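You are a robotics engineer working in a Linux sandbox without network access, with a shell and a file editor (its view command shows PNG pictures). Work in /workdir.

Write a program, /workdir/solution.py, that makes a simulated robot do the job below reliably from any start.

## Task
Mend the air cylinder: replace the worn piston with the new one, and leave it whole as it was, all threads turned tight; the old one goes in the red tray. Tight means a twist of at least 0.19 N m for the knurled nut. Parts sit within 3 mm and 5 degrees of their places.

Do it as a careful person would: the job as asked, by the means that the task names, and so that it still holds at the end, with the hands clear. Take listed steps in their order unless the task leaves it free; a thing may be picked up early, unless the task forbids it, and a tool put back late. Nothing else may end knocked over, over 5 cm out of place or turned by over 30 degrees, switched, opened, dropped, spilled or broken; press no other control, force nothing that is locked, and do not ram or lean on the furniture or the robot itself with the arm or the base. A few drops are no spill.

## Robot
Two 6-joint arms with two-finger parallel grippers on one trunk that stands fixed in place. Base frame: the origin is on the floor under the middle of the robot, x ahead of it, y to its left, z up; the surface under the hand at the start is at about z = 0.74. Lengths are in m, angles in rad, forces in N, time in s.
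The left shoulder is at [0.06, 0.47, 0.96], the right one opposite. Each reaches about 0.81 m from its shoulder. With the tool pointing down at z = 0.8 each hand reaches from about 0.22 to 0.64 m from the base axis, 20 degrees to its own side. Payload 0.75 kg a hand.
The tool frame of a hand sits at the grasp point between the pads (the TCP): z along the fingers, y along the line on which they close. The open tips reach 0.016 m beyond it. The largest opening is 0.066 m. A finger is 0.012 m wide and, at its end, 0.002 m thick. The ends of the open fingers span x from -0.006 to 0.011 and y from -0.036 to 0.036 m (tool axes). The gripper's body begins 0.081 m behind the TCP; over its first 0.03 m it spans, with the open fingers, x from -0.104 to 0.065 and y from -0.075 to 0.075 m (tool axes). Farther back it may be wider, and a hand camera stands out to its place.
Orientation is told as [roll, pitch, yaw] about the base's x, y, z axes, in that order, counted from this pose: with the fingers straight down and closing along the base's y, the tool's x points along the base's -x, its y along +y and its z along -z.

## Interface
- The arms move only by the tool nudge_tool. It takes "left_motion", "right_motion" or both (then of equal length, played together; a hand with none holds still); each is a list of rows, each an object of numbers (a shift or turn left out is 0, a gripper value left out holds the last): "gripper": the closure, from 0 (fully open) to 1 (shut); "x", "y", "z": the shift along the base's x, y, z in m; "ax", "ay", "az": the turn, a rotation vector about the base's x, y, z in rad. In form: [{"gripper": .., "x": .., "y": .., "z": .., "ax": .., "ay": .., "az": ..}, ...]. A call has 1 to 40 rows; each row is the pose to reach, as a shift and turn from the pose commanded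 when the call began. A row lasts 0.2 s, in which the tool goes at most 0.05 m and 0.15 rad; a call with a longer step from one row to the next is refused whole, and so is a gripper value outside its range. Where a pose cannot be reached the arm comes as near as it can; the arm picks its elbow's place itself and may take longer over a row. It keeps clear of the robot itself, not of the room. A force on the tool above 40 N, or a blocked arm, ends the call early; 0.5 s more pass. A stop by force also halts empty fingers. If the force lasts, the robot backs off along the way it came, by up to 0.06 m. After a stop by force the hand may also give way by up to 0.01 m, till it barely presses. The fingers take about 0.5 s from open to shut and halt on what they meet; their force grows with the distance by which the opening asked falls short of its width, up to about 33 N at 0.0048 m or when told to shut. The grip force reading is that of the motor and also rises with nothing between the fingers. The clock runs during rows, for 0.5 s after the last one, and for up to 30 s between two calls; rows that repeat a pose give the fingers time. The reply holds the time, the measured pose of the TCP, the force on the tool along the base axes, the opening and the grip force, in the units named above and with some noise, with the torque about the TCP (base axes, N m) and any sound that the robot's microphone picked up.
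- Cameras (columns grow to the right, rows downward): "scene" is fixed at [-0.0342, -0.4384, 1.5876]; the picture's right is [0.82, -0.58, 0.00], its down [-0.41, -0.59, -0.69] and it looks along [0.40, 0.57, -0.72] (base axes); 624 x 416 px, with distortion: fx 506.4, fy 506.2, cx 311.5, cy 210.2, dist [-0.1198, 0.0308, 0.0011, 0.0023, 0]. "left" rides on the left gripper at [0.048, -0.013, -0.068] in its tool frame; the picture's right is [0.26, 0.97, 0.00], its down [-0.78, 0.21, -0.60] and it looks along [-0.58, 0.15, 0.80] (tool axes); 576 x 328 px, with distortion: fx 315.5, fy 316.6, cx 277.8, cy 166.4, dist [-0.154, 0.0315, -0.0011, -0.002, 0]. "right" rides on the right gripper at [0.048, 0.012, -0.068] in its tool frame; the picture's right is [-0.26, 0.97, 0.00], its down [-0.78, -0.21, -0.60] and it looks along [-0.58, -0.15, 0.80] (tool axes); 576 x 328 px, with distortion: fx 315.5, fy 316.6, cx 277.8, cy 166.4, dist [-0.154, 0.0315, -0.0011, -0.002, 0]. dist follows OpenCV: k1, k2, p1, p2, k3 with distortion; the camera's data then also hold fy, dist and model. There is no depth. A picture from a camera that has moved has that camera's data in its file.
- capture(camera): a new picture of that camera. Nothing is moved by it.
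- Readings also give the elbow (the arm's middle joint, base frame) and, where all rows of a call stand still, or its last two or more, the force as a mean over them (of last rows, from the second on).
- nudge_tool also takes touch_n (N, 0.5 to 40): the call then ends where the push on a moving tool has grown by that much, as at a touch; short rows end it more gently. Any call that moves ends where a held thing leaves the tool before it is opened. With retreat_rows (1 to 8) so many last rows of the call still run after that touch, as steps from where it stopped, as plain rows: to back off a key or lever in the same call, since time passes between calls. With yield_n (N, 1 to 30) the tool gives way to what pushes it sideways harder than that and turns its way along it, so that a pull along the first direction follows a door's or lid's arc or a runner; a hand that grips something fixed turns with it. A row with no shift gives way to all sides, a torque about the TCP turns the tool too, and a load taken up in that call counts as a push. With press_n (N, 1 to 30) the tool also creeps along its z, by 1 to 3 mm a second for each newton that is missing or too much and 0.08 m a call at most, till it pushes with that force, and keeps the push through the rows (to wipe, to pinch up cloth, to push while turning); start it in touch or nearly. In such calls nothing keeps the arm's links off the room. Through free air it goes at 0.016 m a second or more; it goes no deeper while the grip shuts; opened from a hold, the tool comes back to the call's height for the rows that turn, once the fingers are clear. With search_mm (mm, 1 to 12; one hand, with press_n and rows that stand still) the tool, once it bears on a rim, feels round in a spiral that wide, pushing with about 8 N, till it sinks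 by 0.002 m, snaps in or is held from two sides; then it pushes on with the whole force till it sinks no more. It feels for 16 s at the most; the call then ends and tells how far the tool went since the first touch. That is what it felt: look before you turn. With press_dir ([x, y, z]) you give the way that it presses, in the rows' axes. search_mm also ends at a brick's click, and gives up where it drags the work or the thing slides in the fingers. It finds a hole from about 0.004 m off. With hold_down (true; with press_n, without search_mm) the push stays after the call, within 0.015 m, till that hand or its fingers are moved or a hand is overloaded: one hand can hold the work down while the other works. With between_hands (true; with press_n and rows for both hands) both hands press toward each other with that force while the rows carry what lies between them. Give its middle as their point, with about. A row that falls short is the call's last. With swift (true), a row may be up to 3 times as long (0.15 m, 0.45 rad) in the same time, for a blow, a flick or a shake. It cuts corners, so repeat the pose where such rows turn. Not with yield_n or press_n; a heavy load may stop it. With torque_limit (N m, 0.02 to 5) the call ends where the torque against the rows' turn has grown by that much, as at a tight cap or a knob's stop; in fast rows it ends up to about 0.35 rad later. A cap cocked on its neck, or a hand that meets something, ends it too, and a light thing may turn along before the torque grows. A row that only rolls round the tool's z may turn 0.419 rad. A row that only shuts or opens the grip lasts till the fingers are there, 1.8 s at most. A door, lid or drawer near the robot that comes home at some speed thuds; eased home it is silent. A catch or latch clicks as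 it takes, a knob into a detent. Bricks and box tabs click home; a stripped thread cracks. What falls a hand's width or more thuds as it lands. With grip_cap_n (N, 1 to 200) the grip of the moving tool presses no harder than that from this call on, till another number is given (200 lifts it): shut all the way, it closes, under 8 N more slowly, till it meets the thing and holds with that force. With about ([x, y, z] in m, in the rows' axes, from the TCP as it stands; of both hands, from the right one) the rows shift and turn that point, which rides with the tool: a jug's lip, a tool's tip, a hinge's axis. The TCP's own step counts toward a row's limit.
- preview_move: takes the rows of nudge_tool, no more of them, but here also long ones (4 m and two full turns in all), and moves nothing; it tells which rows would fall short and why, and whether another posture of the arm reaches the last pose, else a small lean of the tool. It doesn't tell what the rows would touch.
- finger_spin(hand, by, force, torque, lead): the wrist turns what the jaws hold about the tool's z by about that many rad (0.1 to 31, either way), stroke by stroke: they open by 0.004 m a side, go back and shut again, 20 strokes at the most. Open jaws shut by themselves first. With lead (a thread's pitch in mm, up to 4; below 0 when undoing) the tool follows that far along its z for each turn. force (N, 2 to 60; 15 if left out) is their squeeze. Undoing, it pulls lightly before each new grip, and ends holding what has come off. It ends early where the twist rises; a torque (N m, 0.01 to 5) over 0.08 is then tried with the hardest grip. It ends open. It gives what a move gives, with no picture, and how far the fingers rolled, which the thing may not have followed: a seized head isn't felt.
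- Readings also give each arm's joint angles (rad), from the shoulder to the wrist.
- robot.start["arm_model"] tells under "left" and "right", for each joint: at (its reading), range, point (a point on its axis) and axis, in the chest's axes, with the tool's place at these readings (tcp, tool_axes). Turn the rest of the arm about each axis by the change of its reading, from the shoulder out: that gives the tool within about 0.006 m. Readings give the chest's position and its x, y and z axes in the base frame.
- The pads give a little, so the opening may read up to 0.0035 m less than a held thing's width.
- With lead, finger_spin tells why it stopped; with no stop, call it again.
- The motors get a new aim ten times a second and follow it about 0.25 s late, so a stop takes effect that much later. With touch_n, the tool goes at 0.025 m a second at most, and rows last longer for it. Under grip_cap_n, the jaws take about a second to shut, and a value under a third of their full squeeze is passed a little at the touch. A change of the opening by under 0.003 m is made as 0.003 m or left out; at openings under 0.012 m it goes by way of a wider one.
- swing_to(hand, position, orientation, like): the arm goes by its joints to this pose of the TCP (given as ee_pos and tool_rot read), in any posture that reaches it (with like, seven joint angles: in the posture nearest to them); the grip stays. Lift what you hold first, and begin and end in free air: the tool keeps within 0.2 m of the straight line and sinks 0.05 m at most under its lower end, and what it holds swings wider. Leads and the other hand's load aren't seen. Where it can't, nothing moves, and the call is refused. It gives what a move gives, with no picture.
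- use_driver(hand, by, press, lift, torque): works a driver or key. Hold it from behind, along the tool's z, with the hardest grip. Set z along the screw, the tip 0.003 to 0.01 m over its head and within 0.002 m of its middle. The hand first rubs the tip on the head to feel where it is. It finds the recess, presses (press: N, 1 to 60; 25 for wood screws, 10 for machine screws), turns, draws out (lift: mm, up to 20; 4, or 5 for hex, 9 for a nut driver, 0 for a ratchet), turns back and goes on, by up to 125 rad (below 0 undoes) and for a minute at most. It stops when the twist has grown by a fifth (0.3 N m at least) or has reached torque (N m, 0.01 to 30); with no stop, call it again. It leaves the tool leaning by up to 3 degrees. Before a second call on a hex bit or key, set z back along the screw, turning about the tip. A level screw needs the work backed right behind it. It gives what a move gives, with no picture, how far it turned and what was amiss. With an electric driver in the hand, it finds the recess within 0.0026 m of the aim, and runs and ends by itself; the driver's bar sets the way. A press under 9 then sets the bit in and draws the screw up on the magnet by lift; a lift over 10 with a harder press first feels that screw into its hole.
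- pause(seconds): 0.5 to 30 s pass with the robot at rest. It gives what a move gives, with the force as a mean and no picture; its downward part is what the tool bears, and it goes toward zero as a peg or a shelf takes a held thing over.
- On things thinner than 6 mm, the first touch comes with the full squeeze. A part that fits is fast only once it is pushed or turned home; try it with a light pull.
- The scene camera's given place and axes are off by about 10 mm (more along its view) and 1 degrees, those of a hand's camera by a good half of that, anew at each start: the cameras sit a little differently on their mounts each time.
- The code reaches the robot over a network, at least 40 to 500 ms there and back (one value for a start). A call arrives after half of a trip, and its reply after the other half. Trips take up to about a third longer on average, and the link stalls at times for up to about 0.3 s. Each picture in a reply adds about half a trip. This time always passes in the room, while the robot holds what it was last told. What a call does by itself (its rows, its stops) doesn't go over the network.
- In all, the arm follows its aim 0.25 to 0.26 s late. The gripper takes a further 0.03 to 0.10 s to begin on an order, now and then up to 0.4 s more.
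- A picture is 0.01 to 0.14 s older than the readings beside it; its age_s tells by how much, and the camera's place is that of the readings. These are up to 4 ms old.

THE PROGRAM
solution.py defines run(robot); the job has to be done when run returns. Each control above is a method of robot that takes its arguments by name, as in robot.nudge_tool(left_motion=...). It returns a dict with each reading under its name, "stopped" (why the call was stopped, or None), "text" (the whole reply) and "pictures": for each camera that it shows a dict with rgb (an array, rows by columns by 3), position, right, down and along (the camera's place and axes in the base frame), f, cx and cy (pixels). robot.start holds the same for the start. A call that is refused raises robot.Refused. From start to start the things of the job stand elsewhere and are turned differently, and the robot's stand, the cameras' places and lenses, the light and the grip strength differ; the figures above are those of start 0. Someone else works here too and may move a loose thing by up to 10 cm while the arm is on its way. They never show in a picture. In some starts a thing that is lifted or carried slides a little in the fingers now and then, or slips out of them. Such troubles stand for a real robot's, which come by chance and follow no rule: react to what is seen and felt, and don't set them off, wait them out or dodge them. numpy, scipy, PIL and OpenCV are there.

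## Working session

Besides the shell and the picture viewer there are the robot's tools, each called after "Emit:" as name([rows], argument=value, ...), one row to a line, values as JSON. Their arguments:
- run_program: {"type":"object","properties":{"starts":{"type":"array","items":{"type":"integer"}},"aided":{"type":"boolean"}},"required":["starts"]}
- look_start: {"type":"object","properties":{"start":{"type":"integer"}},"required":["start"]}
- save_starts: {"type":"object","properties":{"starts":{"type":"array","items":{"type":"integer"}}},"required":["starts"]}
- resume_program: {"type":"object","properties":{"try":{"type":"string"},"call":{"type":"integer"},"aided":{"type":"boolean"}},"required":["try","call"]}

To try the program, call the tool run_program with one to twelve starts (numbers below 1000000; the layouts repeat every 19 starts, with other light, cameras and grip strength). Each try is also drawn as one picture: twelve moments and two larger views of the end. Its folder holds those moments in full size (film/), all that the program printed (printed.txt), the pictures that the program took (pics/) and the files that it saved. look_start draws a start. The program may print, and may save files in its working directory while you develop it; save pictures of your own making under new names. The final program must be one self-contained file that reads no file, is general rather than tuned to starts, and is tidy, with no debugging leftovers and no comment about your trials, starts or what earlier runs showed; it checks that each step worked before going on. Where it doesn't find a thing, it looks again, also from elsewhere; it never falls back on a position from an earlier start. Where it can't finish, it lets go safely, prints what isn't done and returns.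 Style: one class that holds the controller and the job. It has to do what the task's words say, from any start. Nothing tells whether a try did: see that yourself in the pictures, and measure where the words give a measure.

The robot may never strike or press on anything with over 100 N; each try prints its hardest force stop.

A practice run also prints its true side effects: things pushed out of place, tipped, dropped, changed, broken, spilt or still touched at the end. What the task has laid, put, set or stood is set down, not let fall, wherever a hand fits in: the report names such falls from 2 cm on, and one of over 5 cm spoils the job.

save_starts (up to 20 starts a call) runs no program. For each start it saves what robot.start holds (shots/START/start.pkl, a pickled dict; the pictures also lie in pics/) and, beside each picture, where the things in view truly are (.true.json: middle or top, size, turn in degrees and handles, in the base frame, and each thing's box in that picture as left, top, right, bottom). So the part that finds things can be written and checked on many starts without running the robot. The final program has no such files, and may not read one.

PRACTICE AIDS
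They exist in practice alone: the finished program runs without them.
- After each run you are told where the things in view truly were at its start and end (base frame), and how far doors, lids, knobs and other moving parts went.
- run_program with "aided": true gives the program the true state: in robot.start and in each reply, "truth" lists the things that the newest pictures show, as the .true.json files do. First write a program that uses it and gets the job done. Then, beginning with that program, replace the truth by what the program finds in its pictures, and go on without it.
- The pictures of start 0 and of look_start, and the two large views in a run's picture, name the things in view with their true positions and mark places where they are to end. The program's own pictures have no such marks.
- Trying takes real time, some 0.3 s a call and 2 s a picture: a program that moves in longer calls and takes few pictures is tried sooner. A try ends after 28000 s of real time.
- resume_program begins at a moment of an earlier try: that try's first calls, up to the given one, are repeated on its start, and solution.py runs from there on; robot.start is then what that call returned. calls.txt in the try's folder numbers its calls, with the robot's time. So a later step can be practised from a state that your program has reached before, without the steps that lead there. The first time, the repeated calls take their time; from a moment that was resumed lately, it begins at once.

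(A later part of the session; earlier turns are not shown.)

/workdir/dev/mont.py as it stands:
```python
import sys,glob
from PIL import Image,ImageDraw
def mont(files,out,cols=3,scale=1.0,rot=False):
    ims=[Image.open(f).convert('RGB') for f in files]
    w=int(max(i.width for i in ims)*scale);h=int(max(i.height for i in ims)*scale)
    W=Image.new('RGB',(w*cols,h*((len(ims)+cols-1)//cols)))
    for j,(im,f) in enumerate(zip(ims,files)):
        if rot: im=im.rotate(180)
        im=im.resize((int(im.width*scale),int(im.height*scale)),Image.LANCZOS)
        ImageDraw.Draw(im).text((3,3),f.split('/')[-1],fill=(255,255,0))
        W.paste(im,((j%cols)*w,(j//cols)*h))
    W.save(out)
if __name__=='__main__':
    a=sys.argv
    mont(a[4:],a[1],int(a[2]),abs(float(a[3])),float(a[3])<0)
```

```bash
cd /workdir; f(){ cut -c1-175 runs/024_start$1/dev.log; }; f 4 | sed -n 14,45p; echo; f 3 | grep -n '!!' | head -12; echo; f 13 | grep -B6 -A3 '!!' | head -50
```

```text
== #47 t=110.0 taking off the nuts cpu 20
  #51 sight left True 0.86 256 0.7 0.1 -0.0 -1.1 4.1 2.2
 #51 near nut [(0.87, 54), (0.87, 54)] [-38.5 -37.5   0. ] err [-0.5  0.5  0.5] tilt 0.2/0
 #51 located nut left lean 0.00 [-82.7  92.9 -98. ]
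!! #55 t=137.5 nudge_tool | stopped in row 8 (left hand): the force on the tool passed its limit at 40 N (the readings are from after the stop); the commanded pose is now the 
  #56 l stroke -2.9 h=0.0 pos -17.2 0.1 25.1 | tilt 0.04 q7 0.99 | lag 2 0 0 2 0 -2 | F 0.6 -1.4 0.3 Mz -0.01 | open 0.0 26.0
!! RECOVER the fingers came off a nut | persist attempt pick unscrew stroke stroke
  #61 sight left True 0.88 259 0.1 0.2 0.0 0.3 2.8 1.0
 #61 near nut [(0.87, 55), (0.86, 54)] [-38.6 -37.5  -0.2] err [-0.6  0.5  0.3] tilt 0.0/0
 #61 located nut left lean 0.00 [-82.7  92.9 -98. ]
!! #65 t=160.9 nudge_tool | stopped in row 9 (left hand): the held thing left the tool; the commanded pose is now the measured one
  #66 l stroke -2.9 h=0.0 pos -14.6 9.9 24.5 | tilt 0.07 q7 0.05 | lag 0 0 0 0 -1 5 | F -1.8 2.7 -0.6 Mz -0.05 | open 0.0 25.8
!! RECOVER the fingers came off a nut | persist attempt pick unscrew stroke stroke
  #71 sight left True 0.88 261 0.1 0.0 0.1 0.7 2.1 2.3
 #71 near nut [(0.92, 57), (0.92, 57)] [-38.6 -37.6  -0.1] err [-0.6  0.4  0.4] tilt 0.1/0
 #71 located nut left lean 0.00 [-82.7  92.9 -98. ]
!! #75 t=182.1 nudge_tool | stopped in row 8 (left hand): the held thing left the tool; the commanded pose is now the measured one
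  #76 l stroke -2.9 h=0.0 pos -18.4 -0.4 24.1 | tilt 0.04 q7 0.55 | lag 0 0 1 0 -1 0 | F -1.9 2.3 -0.1 Mz -0.01 | open 0.0 25.7
!! RECOVER the fingers came off a nut | persist attempt pick unscrew stroke stroke
  #81 sight left True 0.85 255 0.1 0.3 -0.2 1.2 2.3 2.5
 #81 near nut [(0.9, 56), (0.89, 56)] [-38.7 -37.4  -0.1] err [-0.7  0.6  0.4] tilt 0.1/0
 #81 located nut left lean 0.00 [-82.7  92.9 -98. ]
!! #85 t=204.7 nudge_tool | stopped in row 8 (left hand): the held thing left the tool; the commanded pose is now the measured one
  #86 l stroke -2.9 h=0.0 pos -18.1 -0.9 25.3 | tilt 0.04 q7 0.56 | lag 0 0 0 0 0 0 | F -0.9 1.4 -1.8 Mz 0.03 | open 0.0 27.0
!! RECOVER the fingers came off a nut | persist attempt pick unscrew stroke stroke
  #91 sight left True 0.86 257 -0.0 0.2 -0.1 1.5 2.1 1.6
 #91 near nut [(0.92, 58), (0.92, 58)] [-38.9 -37.3   0.2] err [-0.9  0.7  0.7] tilt 0.1/0
 #91 located nut left lean 0.00 [-82.7  92.9 -98. ]
!! #95 t=227.2 nudge_tool | stopped in row 8 (left hand): the held thing left the tool; the commanded pose is now the measured one
  #96 l stroke -2.9 h=0.2 pos -18.3 1.5 24.1 | tilt 0.05 q7 0.49 | lag 0 0 0 0 0 0 | F -1.2 2.3 -0.3 Mz 0.01 | open 0.0 25.3
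!! RECOVER the fingers came off a nut | persist attempt pick unscrew stroke stroke
  #101 sight left True 0.87 254 0.2 -0.2 0.3 -0.1 1.7 1.1

54:!! #144 t=331.7 nudge_tool | stopped in row 8 (left hand): the held thing left the tool; the commanded pose is now the measured one
56:!! RECOVER the fingers came off a nut | persist attempt pick unscrew stroke stroke
60:!! #155 t=353.5 nudge_tool | stopped in row 8 (left hand): the held thing left the tool; the commanded pose is now the measured one
62:!! RECOVER the fingers came off a nut | persist attempt pick unscrew stroke stroke
66:!! #166 t=373.6 nudge_tool | stopped in row 6 (left hand): the held thing left the tool; the commanded pose is now the measured one
68:!! RECOVER the fingers came off a nut | persist attempt pick unscrew stroke stroke
72:!! #176 t=392.6 nudge_tool | stopped in row 6 (left hand): the held thing left the tool; the commanded pose is now the measured one
74:!! RECOVER the fingers came off a nut | persist attempt pick unscrew stroke stroke
78:!! #190 t=414.6 nudge_tool | stopped in row 6 (left hand): the held thing left the tool; the commanded pose is now the measured one
80:!! RECOVER the fingers came off a nut | persist attempt pick unscrew stroke stroke
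84:!! #204 t=437.6 nudge_tool | stopped in row 9 (left hand): the force on the tool passed its limit at 43 N (the readings are from after the stop); the commanded pose is now the
86:!! RECOVER the fingers came off a nut | persist attempt pick unscrew stroke stroke

  #196 r stroke -2.9 h=6.9 pos 0.3 0.1 25.9 | tilt 0.00 q7 -2.89 | lag 1 5 -1 -1 2 -8 | F 1.0 1.5 0.4 Mz 0.0 | open 0.0233 33.5
  #199 r stroke -2.9 h=7.5 pos 0.1 0.4 26.4 | tilt 0.00 q7 -2.89 | lag 0 5 0 0 2 -5 | F 0.1 -0.2 1.2 Mz 0.01 | open 0.0233 32.8
  #200 r rise 0.015 pos -0.4 -0.1 11.6 | tilt 0.00 q7 -2.90 | lag 0 -7 -5 0 5 3 | F 0.3 -0.1 -1.5 Mz 0.0 | open 0.0233 33.4
  #201 r rise 0.030 pos -0.0 -0.4 30.0 | tilt 0.00 q7 -2.90 | lag 0 -3 0 1 -3 0 | F 0.7 1.7 -0.5 Mz 0.01 | open 0.0233 32.6
  #202 grip nut 0.77 47 7 contact [-0.1 -0.   7.2] axis [-0.018 -0.006] at [ 36.9 -39.   49.3] err [-1.2 -1.   0.8] tilt 1.0/0 F [0.7, 1.7, -0.5]
 #202 set_down nut [  59.7 -148.3  -98. ]
!! #206 t=530.9 nudge_tool | heard: thud / stopped in row 7 (right hand): the held thing left the tool; the commanded pose is now the measured one
!! RECOVER the nut slipped out of the fingers | persist attempt put_aside set_down set_down travel cross move follow follow send
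 #212 near nut [(0.32, 7)] None NONE err [ 14.2 -49.  165.9] tilt 0.2/90
 #212 scan right nut [(0.53, 34)] None 
 #215 scan right nut [(0.55, 35)] None 
 #217 scan scene nut [(0.8, 51)] [ 259.  -127.8  -98. ] err [214.  -28.8  -3.5] tilt 0.0/90
!! #219 t=553.4 nudge_tool | stopped in row 21 (right hand): the force on the tool passed its limit at 40 N (the readings are from after the stop); the commanded pose is now t
!! RECOVER the right arm was held up | persist attempt locate locate travel cross move follow follow
 #225 near nut [(0.39, 21)] None NONE err [245.   40.2  -0.5] tilt 0.0/0
 #225 scan right nut [(0.52, 32)] None 
 #229 scan right nut [(0.68, 43)] [ 373.4 -104.4  -99. ] err [328.4  -5.4  -4.5] tilt 0.0/90
!! RECOVER a place is out of the right arm's reach | persist attempt locate locate grasp_pose reachable
!! RECOVER a place is out of the right arm's reach | persist attempt locate locate grasp_pose reachable
!! RECOVER a place is out of the right arm's reach | persist attempt locate locate grasp_pose reachable
!! RECOVER a place is out of the right arm's reach | persist attempt locate locate grasp_pose reachable
!! RECOVER a place is out of the right arm's reach | persist attempt locate locate grasp_pose reachable
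!! RECOVER a place is out of the right arm's reach | persist attempt locate locate grasp_pose reachable
!! RECOVER a place is out of the right arm's reach | run g remove_nuts take_off bring persist
END 253 612.2
```

```bash
cd /workdir && f(){ cut -c1-185 runs/024_start$1/dev.log; }; f 18 | grep -n '!!\|==' | head -30; f 18 | awk '/lifting off the head/{p=1} p' | head -42
```

```text
1:== #0 t=0.0 finding the parts cpu 0
14:== #47 t=103.6 taking off the nuts cpu 28
36:!! #95 t=232.5 nudge_tool | stopped in row 8 (right hand): the arm was blocked (hand on something outside); the commanded pose is now the measured one
38:!! #100 t=244.5 nudge_tool | stopped in row 15 (right hand): the arm was blocked (hand on something outside); the commanded pose is now the measured one
40:!! #105 t=255.1 nudge_tool | stopped in row 9 (right hand): the force on the tool passed its limit at 55 N (the readings are from after the stop); the commanded pose is now the measured
42:!! RECOVER the fingers came off a nut | persist attempt pick unscrew stroke stroke
46:!! #118 t=279.7 nudge_tool | stopped in row 8 (right hand): the arm was blocked (hand on something outside); the commanded pose is now the measured one
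48:!! #125 t=295.0 nudge_tool | stopped in row 15 (right hand): the arm was blocked (hand on something outside); the commanded pose is now the measured one
77:!! RECOVER a pose is out of the right arm's reach | persist attempt put_aside set_down set_down move follow follow solve
103:== #245 t=582.4 lifting off the head cpu 47
114:== #262 t=619.8 putting the worn piston in the tray cpu 50
123:!! #275 t=647.8 nudge_tool | stopped in row 7 (right hand): the held thing left the tool; the commanded pose is now the measured one
124:!! RECOVER the worn piston slipped out of the fingers | persist attempt put_aside set_down set_down travel cross move follow follow send
138:!! RECOVER the worn piston is not to be found | persist attempt locate locate
153:!! RECOVER the worn piston is not to be found | persist attempt locate locate
169:!! RECOVER the worn piston is not to be found | persist attempt locate locate
186:!! RECOVER the worn piston is not to be found | persist attempt locate locate
203:!! RECOVER the worn piston is not to be found | persist attempt locate locate
220:!! RECOVER the worn piston is not to be found | persist attempt locate locate
234:!! RECOVER the worn piston is not to be found | persist attempt locate locate
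235:!! RECOVER the worn piston is not to be found | run g remove_piston bring persist
== #245 t=582.4 lifting off the head cpu 47
  #249 sight right False 0.76 51 0.1 -0.2 -0.1 0.5 2.5 -0.8
 #249 near head [(0.89, 144), (0.23, 40)] [-0.4 -0.2  0.4] err [ 0.6 -0.2  0.4] tilt 0.2/0
 #249 located head right lean 0.21 [  38.8 -160.9  -82. ]
  #252 r rise 0.090 pos 0.3 -0.0 87.0 | tilt 0.21 q7 -0.02 | lag 1 -8 -1 -2 1 2 | F 0.7 0.8 -6.0 Mz 0.03 | open 0.0349 33.0
  #253 grip head 0.87 145 7 contact [-0.5 -0.2  9.1] axis [-0.21  -0.004] at [ 0.1 -0.4 87.7] err [ 1.1 -0.4  0.7] tilt 0.4/0 F [0.7, 0.8, -6.0]
 #253 set_down head [  38.8 -160.9  -82. ]
  #256 grip head 0.96 156 7 contact [-0.3 -0.1  8.7] axis [-0.214 -0.01 ] at [  39.5 -162.5  -46.1] err [-0.5 -0.5  0.9] tilt 0.5/0 F [-0.6, 0.0, -5.5]
  #257 r release z=1.0 pos 481.4 -230.4 776.5 | tilt 0.22 q7 -0.40 | lag 1 6 9 0 -3 -4 | F 1.6 0.0 -2.2 Mz 0.03 | open 0.0348 32.9
 #262 near head [(0.98, 201)] [  41.4 -159.7  -81.6] err [-0.6 -0.7  0.4] tilt 0.4/0
 #262 located head right lean 0.00 [  41.9 -159.7  -81. ]
== #262 t=619.8 putting the worn piston in the tray cpu 50
  #266 sight right True 0.81 343 0.5 0.1 -0.4 -0.6 6.7 4.8
 #266 near worn piston [(0.76, 136), (0.47, 102)] [ -0.6  -0.8 -35.7] err [ 0.4 -0.6 32.8] tilt 0.2/0
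  #268 sight right True 0.81 318 -0.1 -0.2 -0.0 2.1 5.1 0.6
 #268 near worn piston [(0.76, 127), (0.6, 110)] [ -0.6  -0.6 -35.8] err [ 0.1 -0.6 32.7] tilt 0.3/0
 #268 located worn piston right lean 0.11 [-71.2 119.1 -98. ]
  #271 r rise 0.068 pos 1.2 -0.2 67.9 | tilt 0.11 q7 -0.02 | lag 1 -3 1 2 2 0 | F 1.4 1.5 -4.6 Mz 0.01 | open 0.0154 32.2
  #272 grip worn piston 0.54 69 13 contact [0.3 0.5 4.3] axis [-0.058  0.022] at [ 4.9  1.6 32.1] err [ 0.7  0.4 31.5] tilt 3.1/1 F [1.4, 1.5, -4.6]
 #272 set_down worn piston [-71.2 119.1 -98. ]
!! #275 t=647.8 nudge_tool | stopped in row 7 (right hand): the held thing left the tool; the commanded pose is now the measured one
!! RECOVER the worn piston slipped out of the fingers | persist attempt put_aside set_down set_down travel cross move follow follow send
 #285 near worn piston [(0.2, 44)] None NONE err [-47.6 164.4 111.5] tilt 10.2/71
 #285 scan left worn piston [(0.51, 98)] None 
 #289 scan left worn piston [(0.7, 14)] [-61.1 -90.3 -97.8] err [-43.1 -45.3 -34.3] tilt 0.0/71
 #295 near worn piston [(0.23, 44)] None NONE err [-43.1 -45.3 -34.3] tilt 0.0/71
 #295 scan right worn piston [(0.41, 58)] None 
 #297 scan scene worn piston [(0.64, 154)] None 
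 #297 scan left worn piston [(0.45, 85)] None 
 #305 scan left worn piston [(0.49, 107)] None 
 #308 scan left worn piston [(0.5, 97)] None 
 #311 scan left worn piston [(0.51, 74)] None 
 #314 scan left worn piston [(0.42, 85)] None 
 #320 scan right worn piston [(0.48, 58)] None 
 #323 scan right worn piston [(0.41, 67)] None 
!! RECOVER the worn piston is not to be found | persist attempt locate locate
 #328 tray [105.  224.1 -98. ] 90 [(array([ 0.103,  0.222, -0.083]), -92.0)]
 #331 near worn piston [(0.2, 38)] None NONE err [-43.1 -45.3 -34.3] tilt 0.0/71
 #331 scan right worn piston [(0.34, 36)] None 
 #335 scan right worn piston [(0.49, 95)] None 
 #337 scan scene worn piston [(0.64, 153)] None 
 #337 scan left worn piston [(0.42, 102)] None 
```

```bash
cd /workdir && f(){ cut -c1-150 runs/024_start$1/dev.log; }; f 3 | sed -n 15,56p | grep -v 'near\|sight'; python3 dev/mont.py /tmp/o.png 2 1.0 runs/024_start4/caps/0051_left.png runs/024_start4/film/{05,06,07}*
```

```text
 #50 located nut right lean 0.00 [-128.3   -8.6  -98. ]
  #54 r stroke -2.9 h=1.2 pos 0.1 0.3 24.5 | tilt 0.00 q7 -2.89 | lag 0 4 2 -2 1 -8 | F 0.4 1.6 3.0 Mz -0.01 | open 0.0237 33.1
  #57 r stroke -2.9 h=2.3 pos -0.4 -0.0 25.4 | tilt 0.00 q7 -2.89 | lag 0 3 4 -2 -4 -10 | F -1.9 -2.3 3.8 Mz -0.06 | open 0.0237 33.0
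  #60 r stroke -2.9 h=3.5 pos -0.2 0.3 26.2 | tilt 0.00 q7 -2.89 | lag 0 5 1 -1 1 -8 | F -0.7 0.1 0.5 Mz -0.03 | open 0.0238 33.2
  #64 r stroke -2.9 h=4.6 pos -0.3 0.1 26.4 | tilt 0.00 q7 -2.89 | lag 0 7 4 -2 -6 -7 | F -0.8 -2.6 4.1 Mz -0.03 | open 0.0238 32.6
  #68 r stroke -2.9 h=5.8 pos -0.1 0.5 26.0 | tilt 0.00 q7 -2.89 | lag 0 6 4 -1 -4 -9 | F -1.7 -1.6 2.8 Mz -0.02 | open 0.0238 32.5
  #71 r stroke -2.9 h=6.9 pos -0.4 0.1 27.0 | tilt 0.00 q7 -2.89 | lag 0 7 2 -2 -5 -5 | F -1.6 -1.6 5.0 Mz 0.01 | open 0.0239 33.1
  #74 r stroke -2.9 h=7.5 pos -0.4 0.3 26.5 | tilt 0.00 q7 -2.89 | lag -1 5 1 1 -2 -9 | F -0.4 -1.4 2.7 Mz 0.0 | open 0.0239 33.3
  #75 r rise 0.015 pos 0.5 0.7 14.3 | tilt 0.00 q7 -2.89 | lag 0 -5 1 0 3 -1 | F 0.6 2.8 -1.5 Mz 0.02 | open 0.0239 32.5
  #76 r rise 0.030 pos -0.5 -0.8 27.9 | tilt 0.00 q7 -2.89 | lag 0 -4 -5 0 0 -3 | F -1.2 -1.6 -1.4 Mz -0.01 | open 0.0239 33.0
  #77 grip nut 0.71 44 13 contact [ 0.5 -0.1  7.2] axis [ 0.01  -0.003] at [-38.5 -37.3  50. ] err [-0.5 -0.2  0.5] tilt 0.8/0 F [-1.2, -1.6, -1.4]
 #77 set_down nut [-138.3   71.4  -98. ]
  #82 grip nut 0.74 46 13 contact [ 0.5 -0.1  7.2] axis [ 0.018 -0.002] at [-140.4   71.2  -63.8] err [0.6 2.2 0.7] tilt 0.2/1 F [0.7, -1.4, -0.7]
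  #83 r release z=2.3 pos 280.4 51.7 761.0 | tilt 0.01 q7 0.03 | lag 0 12 -4 -1 1 2 | F -3.1 -5.4 0.2 Mz 0.02 | open 0.0239 33.2
 #90 located nut right lean 0.00 [-138.    72.5  -95.7]
 #95 located nut right lean 0.00 [  -8.3 -128.6  -98. ]
  #99 r stroke -2.9 h=1.2 pos -1.2 -0.4 20.2 | tilt 0.01 q7 -2.89 | lag -1 1 -6 1 5 -11 | F -0.1 -0.8 -1.7 Mz -0.06 | open 0.0239 32.4
  #102 r stroke -2.9 h=2.3 pos -0.1 0.2 24.9 | tilt 0.00 q7 -2.89 | lag 0 3 4 1 0 -13 | F -0.5 0.0 3.1 Mz 0.0 | open 0.0239 33.2
  #105 r stroke -2.9 h=3.5 pos -0.4 0.2 24.2 | tilt 0.00 q7 -2.89 | lag 0 3 -2 0 4 -13 | F 3.2 3.4 4.4 Mz -0.03 | open 0.0239 32.5
  #108 r stroke -2.9 h=4.6 pos -0.3 -0.1 28.2 | tilt 0.00 q7 -2.89 | lag 0 6 3 0 -4 -8 | F 1.5 0.3 7.3 Mz -0.04 | open 0.0239 33.3
  #112 r stroke -2.9 h=5.8 pos -1.2 -0.3 18.6 | tilt 0.01 q7 -2.89 | lag -1 0 -10 -1 8 -9 | F -3.0 -2.8 -2.5 Mz -0.04 | open 0.0237 33.4
  #116 r stroke -2.9 h=6.9 pos -1.0 -0.2 24.5 | tilt 0.01 q7 -2.89 | lag -1 -8 12 -1 -13 -6 | F -6.0 -6.1 -0.2 Mz -0.06 | open 0.0237 33.0
  #119 r stroke -2.9 h=7.5 pos 0.4 0.3 23.3 | tilt 0.00 q7 -2.90 | lag 0 -4 -3 1 7 -4 | F -0.1 0.4 -1.4 Mz 0.0 | open 0.0235 32.5
  #120 r rise 0.015 pos 0.4 0.8 15.3 | tilt 0.01 q7 -2.90 | lag 0 -3 1 0 3 1 | F -1.0 0.0 -0.7 Mz 0.01 | open 0.0235 33.1
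  #121 r rise 0.030 pos 1.1 0.8 29.4 | tilt 0.02 q7 -2.90 | lag 1 -3 4 -1 3 -1 | F 2.4 2.8 0.6 Mz 0.0 | open 0.0235 32.7
  #122 grip nut 0.66 41 13 contact [-0.7 -0.1  3.1] axis [-0.028  0.017] at [ 39.3 -36.2  53.3] err [-1.  -0.6 -0.2] tilt 3.1/1 F [2.4, 2.8, 0.6]
 #122 set_down nut [   1.7 -158.6  -98. ]
  #127 grip nut 0.84 52 7 contact [-0.7 -0.2  3.3] axis [0.    0.009] at [   1.8 -159.2  -63.4] err [-2.4  0.6 -0.9] tilt 1.7/2 F [0.0, 0.4, -0.2]
  #128 r release z=1.4 pos 419.2 -181.1 756.1 | tilt 0.01 q7 0.03 | lag 1 11 -3 0 -7 -8 | F -3.3 -2.9 6.3 Mz -0.04 | open 0.0235 33.0
 #132 located nut right lean 0.00 [   1.5 -159.4  -96.6]
 #140 located nut left lean 0.07 [-78.3 101.4 -98. ]
!! #144 t=331.7 nudge_tool | stopped in row 8 (left hand): the held thing left the tool; the commanded pose is now the measured one
  #145 l stroke -2.9 h=0.0 pos -18.5 -6.8 22.1 | tilt 0.04 q7 0.76 | lag -2 1 -9 0 8 0 | F 4.5 -5.6 0.5 Mz 0.03 | open 0.0 25.8
!! RECOVER the fingers came off a nut | persist attempt pick unscrew stroke stroke
```

```bash
cd /workdir; wc -l src/*.py; cat src/a_geom.py src/c_parts.py
```

```text
  195 src/a_geom.py
  344 src/b_vision.py
   45 src/c_parts.py
  342 src/d_ctrl.py
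  575 src/e_job.py
 1501 total
"""Mend the air cylinder: swap the worn piston for the new one and close the cylinder again.

The hand cameras are calibrated on the fingertips and the arms on the cylinder itself; all parts
are then located by fitting their outlines to the pictures. Poses are 4x4 matrices in a level
world frame that nearly coincides with the robot's base frame.
"""
from contextlib import suppress
from itertools import chain
from types import SimpleNamespace as Record

import cv2
import numpy as np
from scipy.spatial import ConvexHull
from scipy.spatial.transform import Rotation

HANDS = ("left", "right")
TRIES = 8
JOINTS = [0, 1, 3, 4, 5, 6]                   # the readings hold one joint that does not move
TOOL_DOWN = np.diag([-1.0, 1.0, -1.0])
UP = np.array([0.0, 0.0, 1.0])
TABLE = 0.74
CELL = 0.005
GRID = np.stack(np.meshgrid(np.arange(0.1, 0.8, CELL), np.arange(-0.55, 0.55, CELL), 0.0, indexing="ij"), -1)[:, :, 0]
WRIST = 0.2                                   # from the wrist's centre to the TCP
FULL_OPENING = 0.066
TIP = 0.016                                   # from the TCP to the fingers' ends
FINGER = np.array([(-0.0017, 0, 0.016), (0.0082, 0, 0.016), (0.0082, 0.002, 0.016), (-0.0017, 0.002, 0.016),
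                   (0.0142, 0.002, -0.014), (0.0142, 0.015, -0.014), (-0.0196, 0.0049, -0.034), (-0.032, 0.008, -0.068),
                   (0.021, 0.06, -0.014), (-0.032, 0.06, -0.068), (0.025, 0.008, -0.05)])
STRETCH = 0.6                                 # the farthest that the wrist is taken from the shoulder

STRENGTH = 1.16                               # the moment, in kg m, that the shoulder is asked to lift
MAX_LEAN = 0.65                               # beyond it, a part is set down on the way and gripped anew

# The joints rest short of their command by a sag, give or take their friction;
# at the shoulder, both grow with its moment.
SAG = np.array([0.0, 0.0, -0.0075, 0.0, -0.001, 0.0])
SAG_BY_MOMENT = np.array([0.0, -0.0245, 0.0, 0.0, 0.0, 0.0])
FRICTION = np.array([0.0015, 0.0, 0.005, 0.0, 0.0, 0.0])
FRICTION_BY_MOMENT = np.array([0.0, 0.016, 0.0, 0.0, 0.0, 0.0])
STIFFNESS = np.array([86.0, 250.0, 250.0, 60.0, 100.0, 7.7])

SWINGS = np.array([0.0, -0.5, 0.5, -1.0, 1.0, -1.5, 1.5, -2.1, 2.1, -2.7, 2.7])     # turns of the hand to choose from
SWEEP = 2.9                                   # half of the wrist's stroke on a nut
STROKE_OPENING = 0.031                        # clears both the nut and the piston rod
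SNUG, TIGHT = 0.13, 0.29                      # twists as the wrist feels them, its own friction included


# ---------------------------------------------------------------------------------- geometry

def turn(vector):
    """The rotation matrix of a rotation vector."""
    return cv2.Rodrigues(np.asarray(vector, float))[0]


def turn_vector(matrix):
    return Rotation.from_matrix(matrix).as_rotvec()


def frame(position=(0, 0, 0), axes=None):
    pose = np.eye(4)
    pose[:3, 3] = position
    if axes is not None:
        pose[:3, :3] = axes
    return pose


def inverse(pose):
    return frame(-pose[:3, :3].T @ pose[:3, 3], pose[:3, :3].T)


def apply(pose, points):
    return np.asarray(points, float) @ pose[:3, :3].T + pose[:3, 3]


def offset(six):
    """The pose made of a shift and a rotation vector."""
    return frame(six[:3], turn(six[3:]))


def offset_of(pose):
    return np.r_[pose[:3, 3], turn_vector(pose[:3, :3])]


def spread_about(origin, deviations):
    """The covariance of a pose that may shift along and turn about the axes of a frame in it."""
    axes = origin[:3, :3]
    carry = np.block([[axes, np.cross(origin[:3, 3], axes.T).T], [np.zeros((3, 3)), axes]])
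    return carry @ np.diag(np.square(deviations)) @ carry.T


def turned_about(pose, point, vector):
    return frame(point, turn(vector)) @ shifted(pose, -np.asarray(point))


def shifted(pose, shift):
    return frame(pose[:3, 3] + shift, pose[:3, :3])


def raised(pose, height):
    return shifted(pose, height * UP)


def between(a, b, share):
    way = turn_vector(b[:3, :3] @ a[:3, :3].T)
    return frame(a[:3, 3] + share * (b[:3, 3] - a[:3, 3]), turn(share * way) @ a[:3, :3])


def eased(start, goal, speed):
    """The rows of a straight move that starts and ends gently."""
    way = pose_error(goal, start)
    count = int(1.4 * max(norm(way[:3]) / (0.2 * speed), norm(way[3:]) / 0.1)) + 1
    share = np.arange(1, count + 1) / count
    return [between(start, goal, s) for s in 0.2 * share + 0.8 * share * share * (3 - 2 * share)]


def norm(vector):
    return float(np.linalg.norm(vector))


def apart(a, b):
    """The level distance between two poses."""
    return norm(a[:2, 3] - b[:2, 3])


def heading(angle):
    return np.array([np.cos(angle), np.sin(angle), 0.0])


def bearing(vector):
    return float(np.arctan2(vector[1], vector[0]))


def wrap(angle, period=2 * np.pi):
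    return (angle + period / 2) % period - period / 2


def tilt_of(pose):
    return float(np.arccos(np.clip(abs(pose[2, 2]), 0, 1)))


def yaw_of(tool):
    return bearing(tool[:3, 1]) - np.pi / 2


def tool_pose(position, yaw, lean=0.0):
    """Fingers down, with the camera looking and the fingertips leaning toward yaw."""
    return frame(position, turn(lean * np.cross(heading(yaw), UP)) @ turn(yaw * UP) @ TOOL_DOWN)


def hand_points(opening):
    """Points on the underside of the hand, in the tool frame."""
    fingers = [(x * half, y * (opening / 2 + out), z) for x in (-1, 1) for y in (-1, 1)
               for half, out, z in ((0.008, 0.003, 0.016), (0.012, 0.01, 0), (0.016, 0.017, -0.016), (0.03, 0.027, -0.04))]
    rail = [(x, y, -0.072) for x in np.linspace(-0.03, 0.065, 7) for y in np.linspace(-0.077, 0.077, 11)]
    block = [(x, y, -0.09) for x in np.linspace(-0.112, -0.04, 6) for y in np.linspace(-0.05, 0.05, 7)]
    return np.array(fingers + rail + block)


def shoulder_moment(wrist_out, wrist_up, tip_out, load):
    """What arm and load weigh on the shoulder, in kg m, from where the wrist and the TCP are."""
    upper, fore, stretch = 0.306, 0.3, np.hypot(wrist_out, wrist_up)
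    bend = np.arccos(np.clip((stretch ** 2 + upper ** 2 - fore ** 2) / (2 * stretch * upper), -1, 1))
    elbow_out = upper * np.cos(np.arctan2(wrist_up, wrist_out) + bend)
    return 0.843 * elbow_out + 0.948 * wrist_out + (0.365 + load / 9.81) * tip_out


def forward(arm, angles):
    """The tool's pose at these joint angles, and its Jacobian."""
    pose, axes, points = np.eye(4), [], []
    for axis, point, angle in zip(arm.axes, arm.points, angles - arm.zero):
        axes.append(pose[:3, :3] @ axis)
        points.append(apply(pose, point))
        rotation = turn(axis * angle)
        pose = pose @ frame(point - rotation @ point, rotation)
    pose = pose @ arm.tool
    axes = np.array(axes)
    return pose, np.r_[np.cross(axes, pose[:3, 3] - np.array(points)).T, axes.T]


def pose_error(goal, pose):
    return np.r_[goal[:3, 3] - pose[:3, 3], turn_vector(goal[:3, :3] @ pose[:3, :3].T)]


def backward(arm, goal, angles):
    """Joint angles for a tool pose, starting from the given ones, and the error that is left."""
    for _ in range(40):
        pose, jacobian = forward(arm, angles)
        error = pose_error(goal, pose)
        if np.abs(error).max() < 2e-6:
            break
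        step = jacobian.T @ np.linalg.solve(jacobian @ jacobian.T + 1e-6 * np.eye(6), error)
        angles = np.clip(angles + step * min(1.0, 0.4 / np.abs(step).max()), *arm.limits)
    return angles, np.abs(error).max()



# ---------------------------------------------------------------------------------- the parts
# The cylinder's and the head's frames lie in the head's top face, a nut's and a piston's in its foot.

HEAD_TOP = 0.098                              # above the bench
STUDS = [np.array([x, y, 0.0]) for x, y in ((-0.038, -0.038), (0.038, 0.038), (-0.038, 0.038), (0.038, -0.038))]
STUD_TOP = 0.014
THREAD = 0.0075                               # a nut's travel from the start of the thread to its seat
LEAD = 0.00125 / (2 * np.pi)                  # its travel for each radian
MOUTH_TOP = -0.016
BORE_FLOOR = -0.068
ROD_TOP = 0.057
TRAY_SIZE = np.array([0.15, 0.14, 0.03])
TRAY_FLOOR = 0.004
TRAY_POSTS = [(0.048, 0.03)]                  # one in each quarter

BODY = [prism([[0.056, -0.072], [0.056, 0.072], [-0.056, 0.072], [-0.056, -0.072]], -HEAD_TOP, -0.088),
        plate(0.05, 0.05, 0.008, -0.088, BORE_FLOOR), rod((0, 0), 0.045, BORE_FLOOR, MOUTH_TOP),
        *(rod(stud, 0.0036, BORE_FLOOR, 0.0, ends=(False, False)) for stud in STUDS)]
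BODY_POSTS = [(0.088, -0.088), (0.068, 0.025)]
MOUTH = [ring((0, 0), 0.0422, MOUTH_TOP)]
COVER = [plate(0.05, 0.05, 0.0085, -0.016, 0.0), rod((0, 0), 0.018, 0.0, 0.0168)]


def nut_shapes(centre):
    return [rod(centre, 0.01225, 0.006, 0.017, dark=1), ring(centre, 0.0043, 0.017)]


# foot, contact, tips: heights of the underside, of the grip's middle and of the fingers' ends;
# width, span: the opening when held and when approached; posts: (radius, top) of the room it takes;
# swing: the step in which its pivoting in the fingers is searched; sway: lean kept in hand to right it;
# draw: the lift that frees it from the cylinder; stops: heights above its seat where it may stay;
# ledge: the height on the cylinder where it lands if it falls beside its seat; yaws: turns to search.
NUT = dict(shapes=nut_shapes((0, 0)), foot=0.0, contact=0.0115, tips=0.002, width=0.0238, span=0.034, weight=0.0,
           posts=[(0.0125, 0.017)], swing=0.15, sway=0.0, draw=0.025, stops=(0, 0.0025, 0.005, THREAD, 0.011),
           ledge=0.0, yaws=(0,))
HEAD = dict(shapes=COVER + [ring((0, 0), 0.0084, 0.0172)] + [ring(stud, 0.0046, 0.0) for stud in STUDS],
            foot=-0.016, contact=0.011, tips=0.0025, width=0.0357, span=0.052, weight=5.0,
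            posts=[(0.066, 0.0), (0.018, 0.018)], swing=0.07, sway=0.1, draw=0.09, stops=(0, 0.01, 0.02, 0.03),
            ledge=0.03, yaws=(0, -0.15, 0.15, -0.3, 0.3, -0.45, 0.45, -0.6, 0.6, -0.75, 0.75))
PISTON = dict(shapes=[rod((0, 0), 0.0395, 0.0015, 0.02), rod((0, 0), 0.008, 0.02, 0.1235)],
              foot=0.0, contact=0.098, tips=0.086, width=0.0155, span=0.044, weight=4.5,
              posts=[(0.04, 0.02), (0.008, 0.125)], swing=0.05, sway=0.06, draw=0.1, stops=(0, 0.017, 0.034, 0.05),
              ledge=MOUTH_TOP, yaws=(0,))
```

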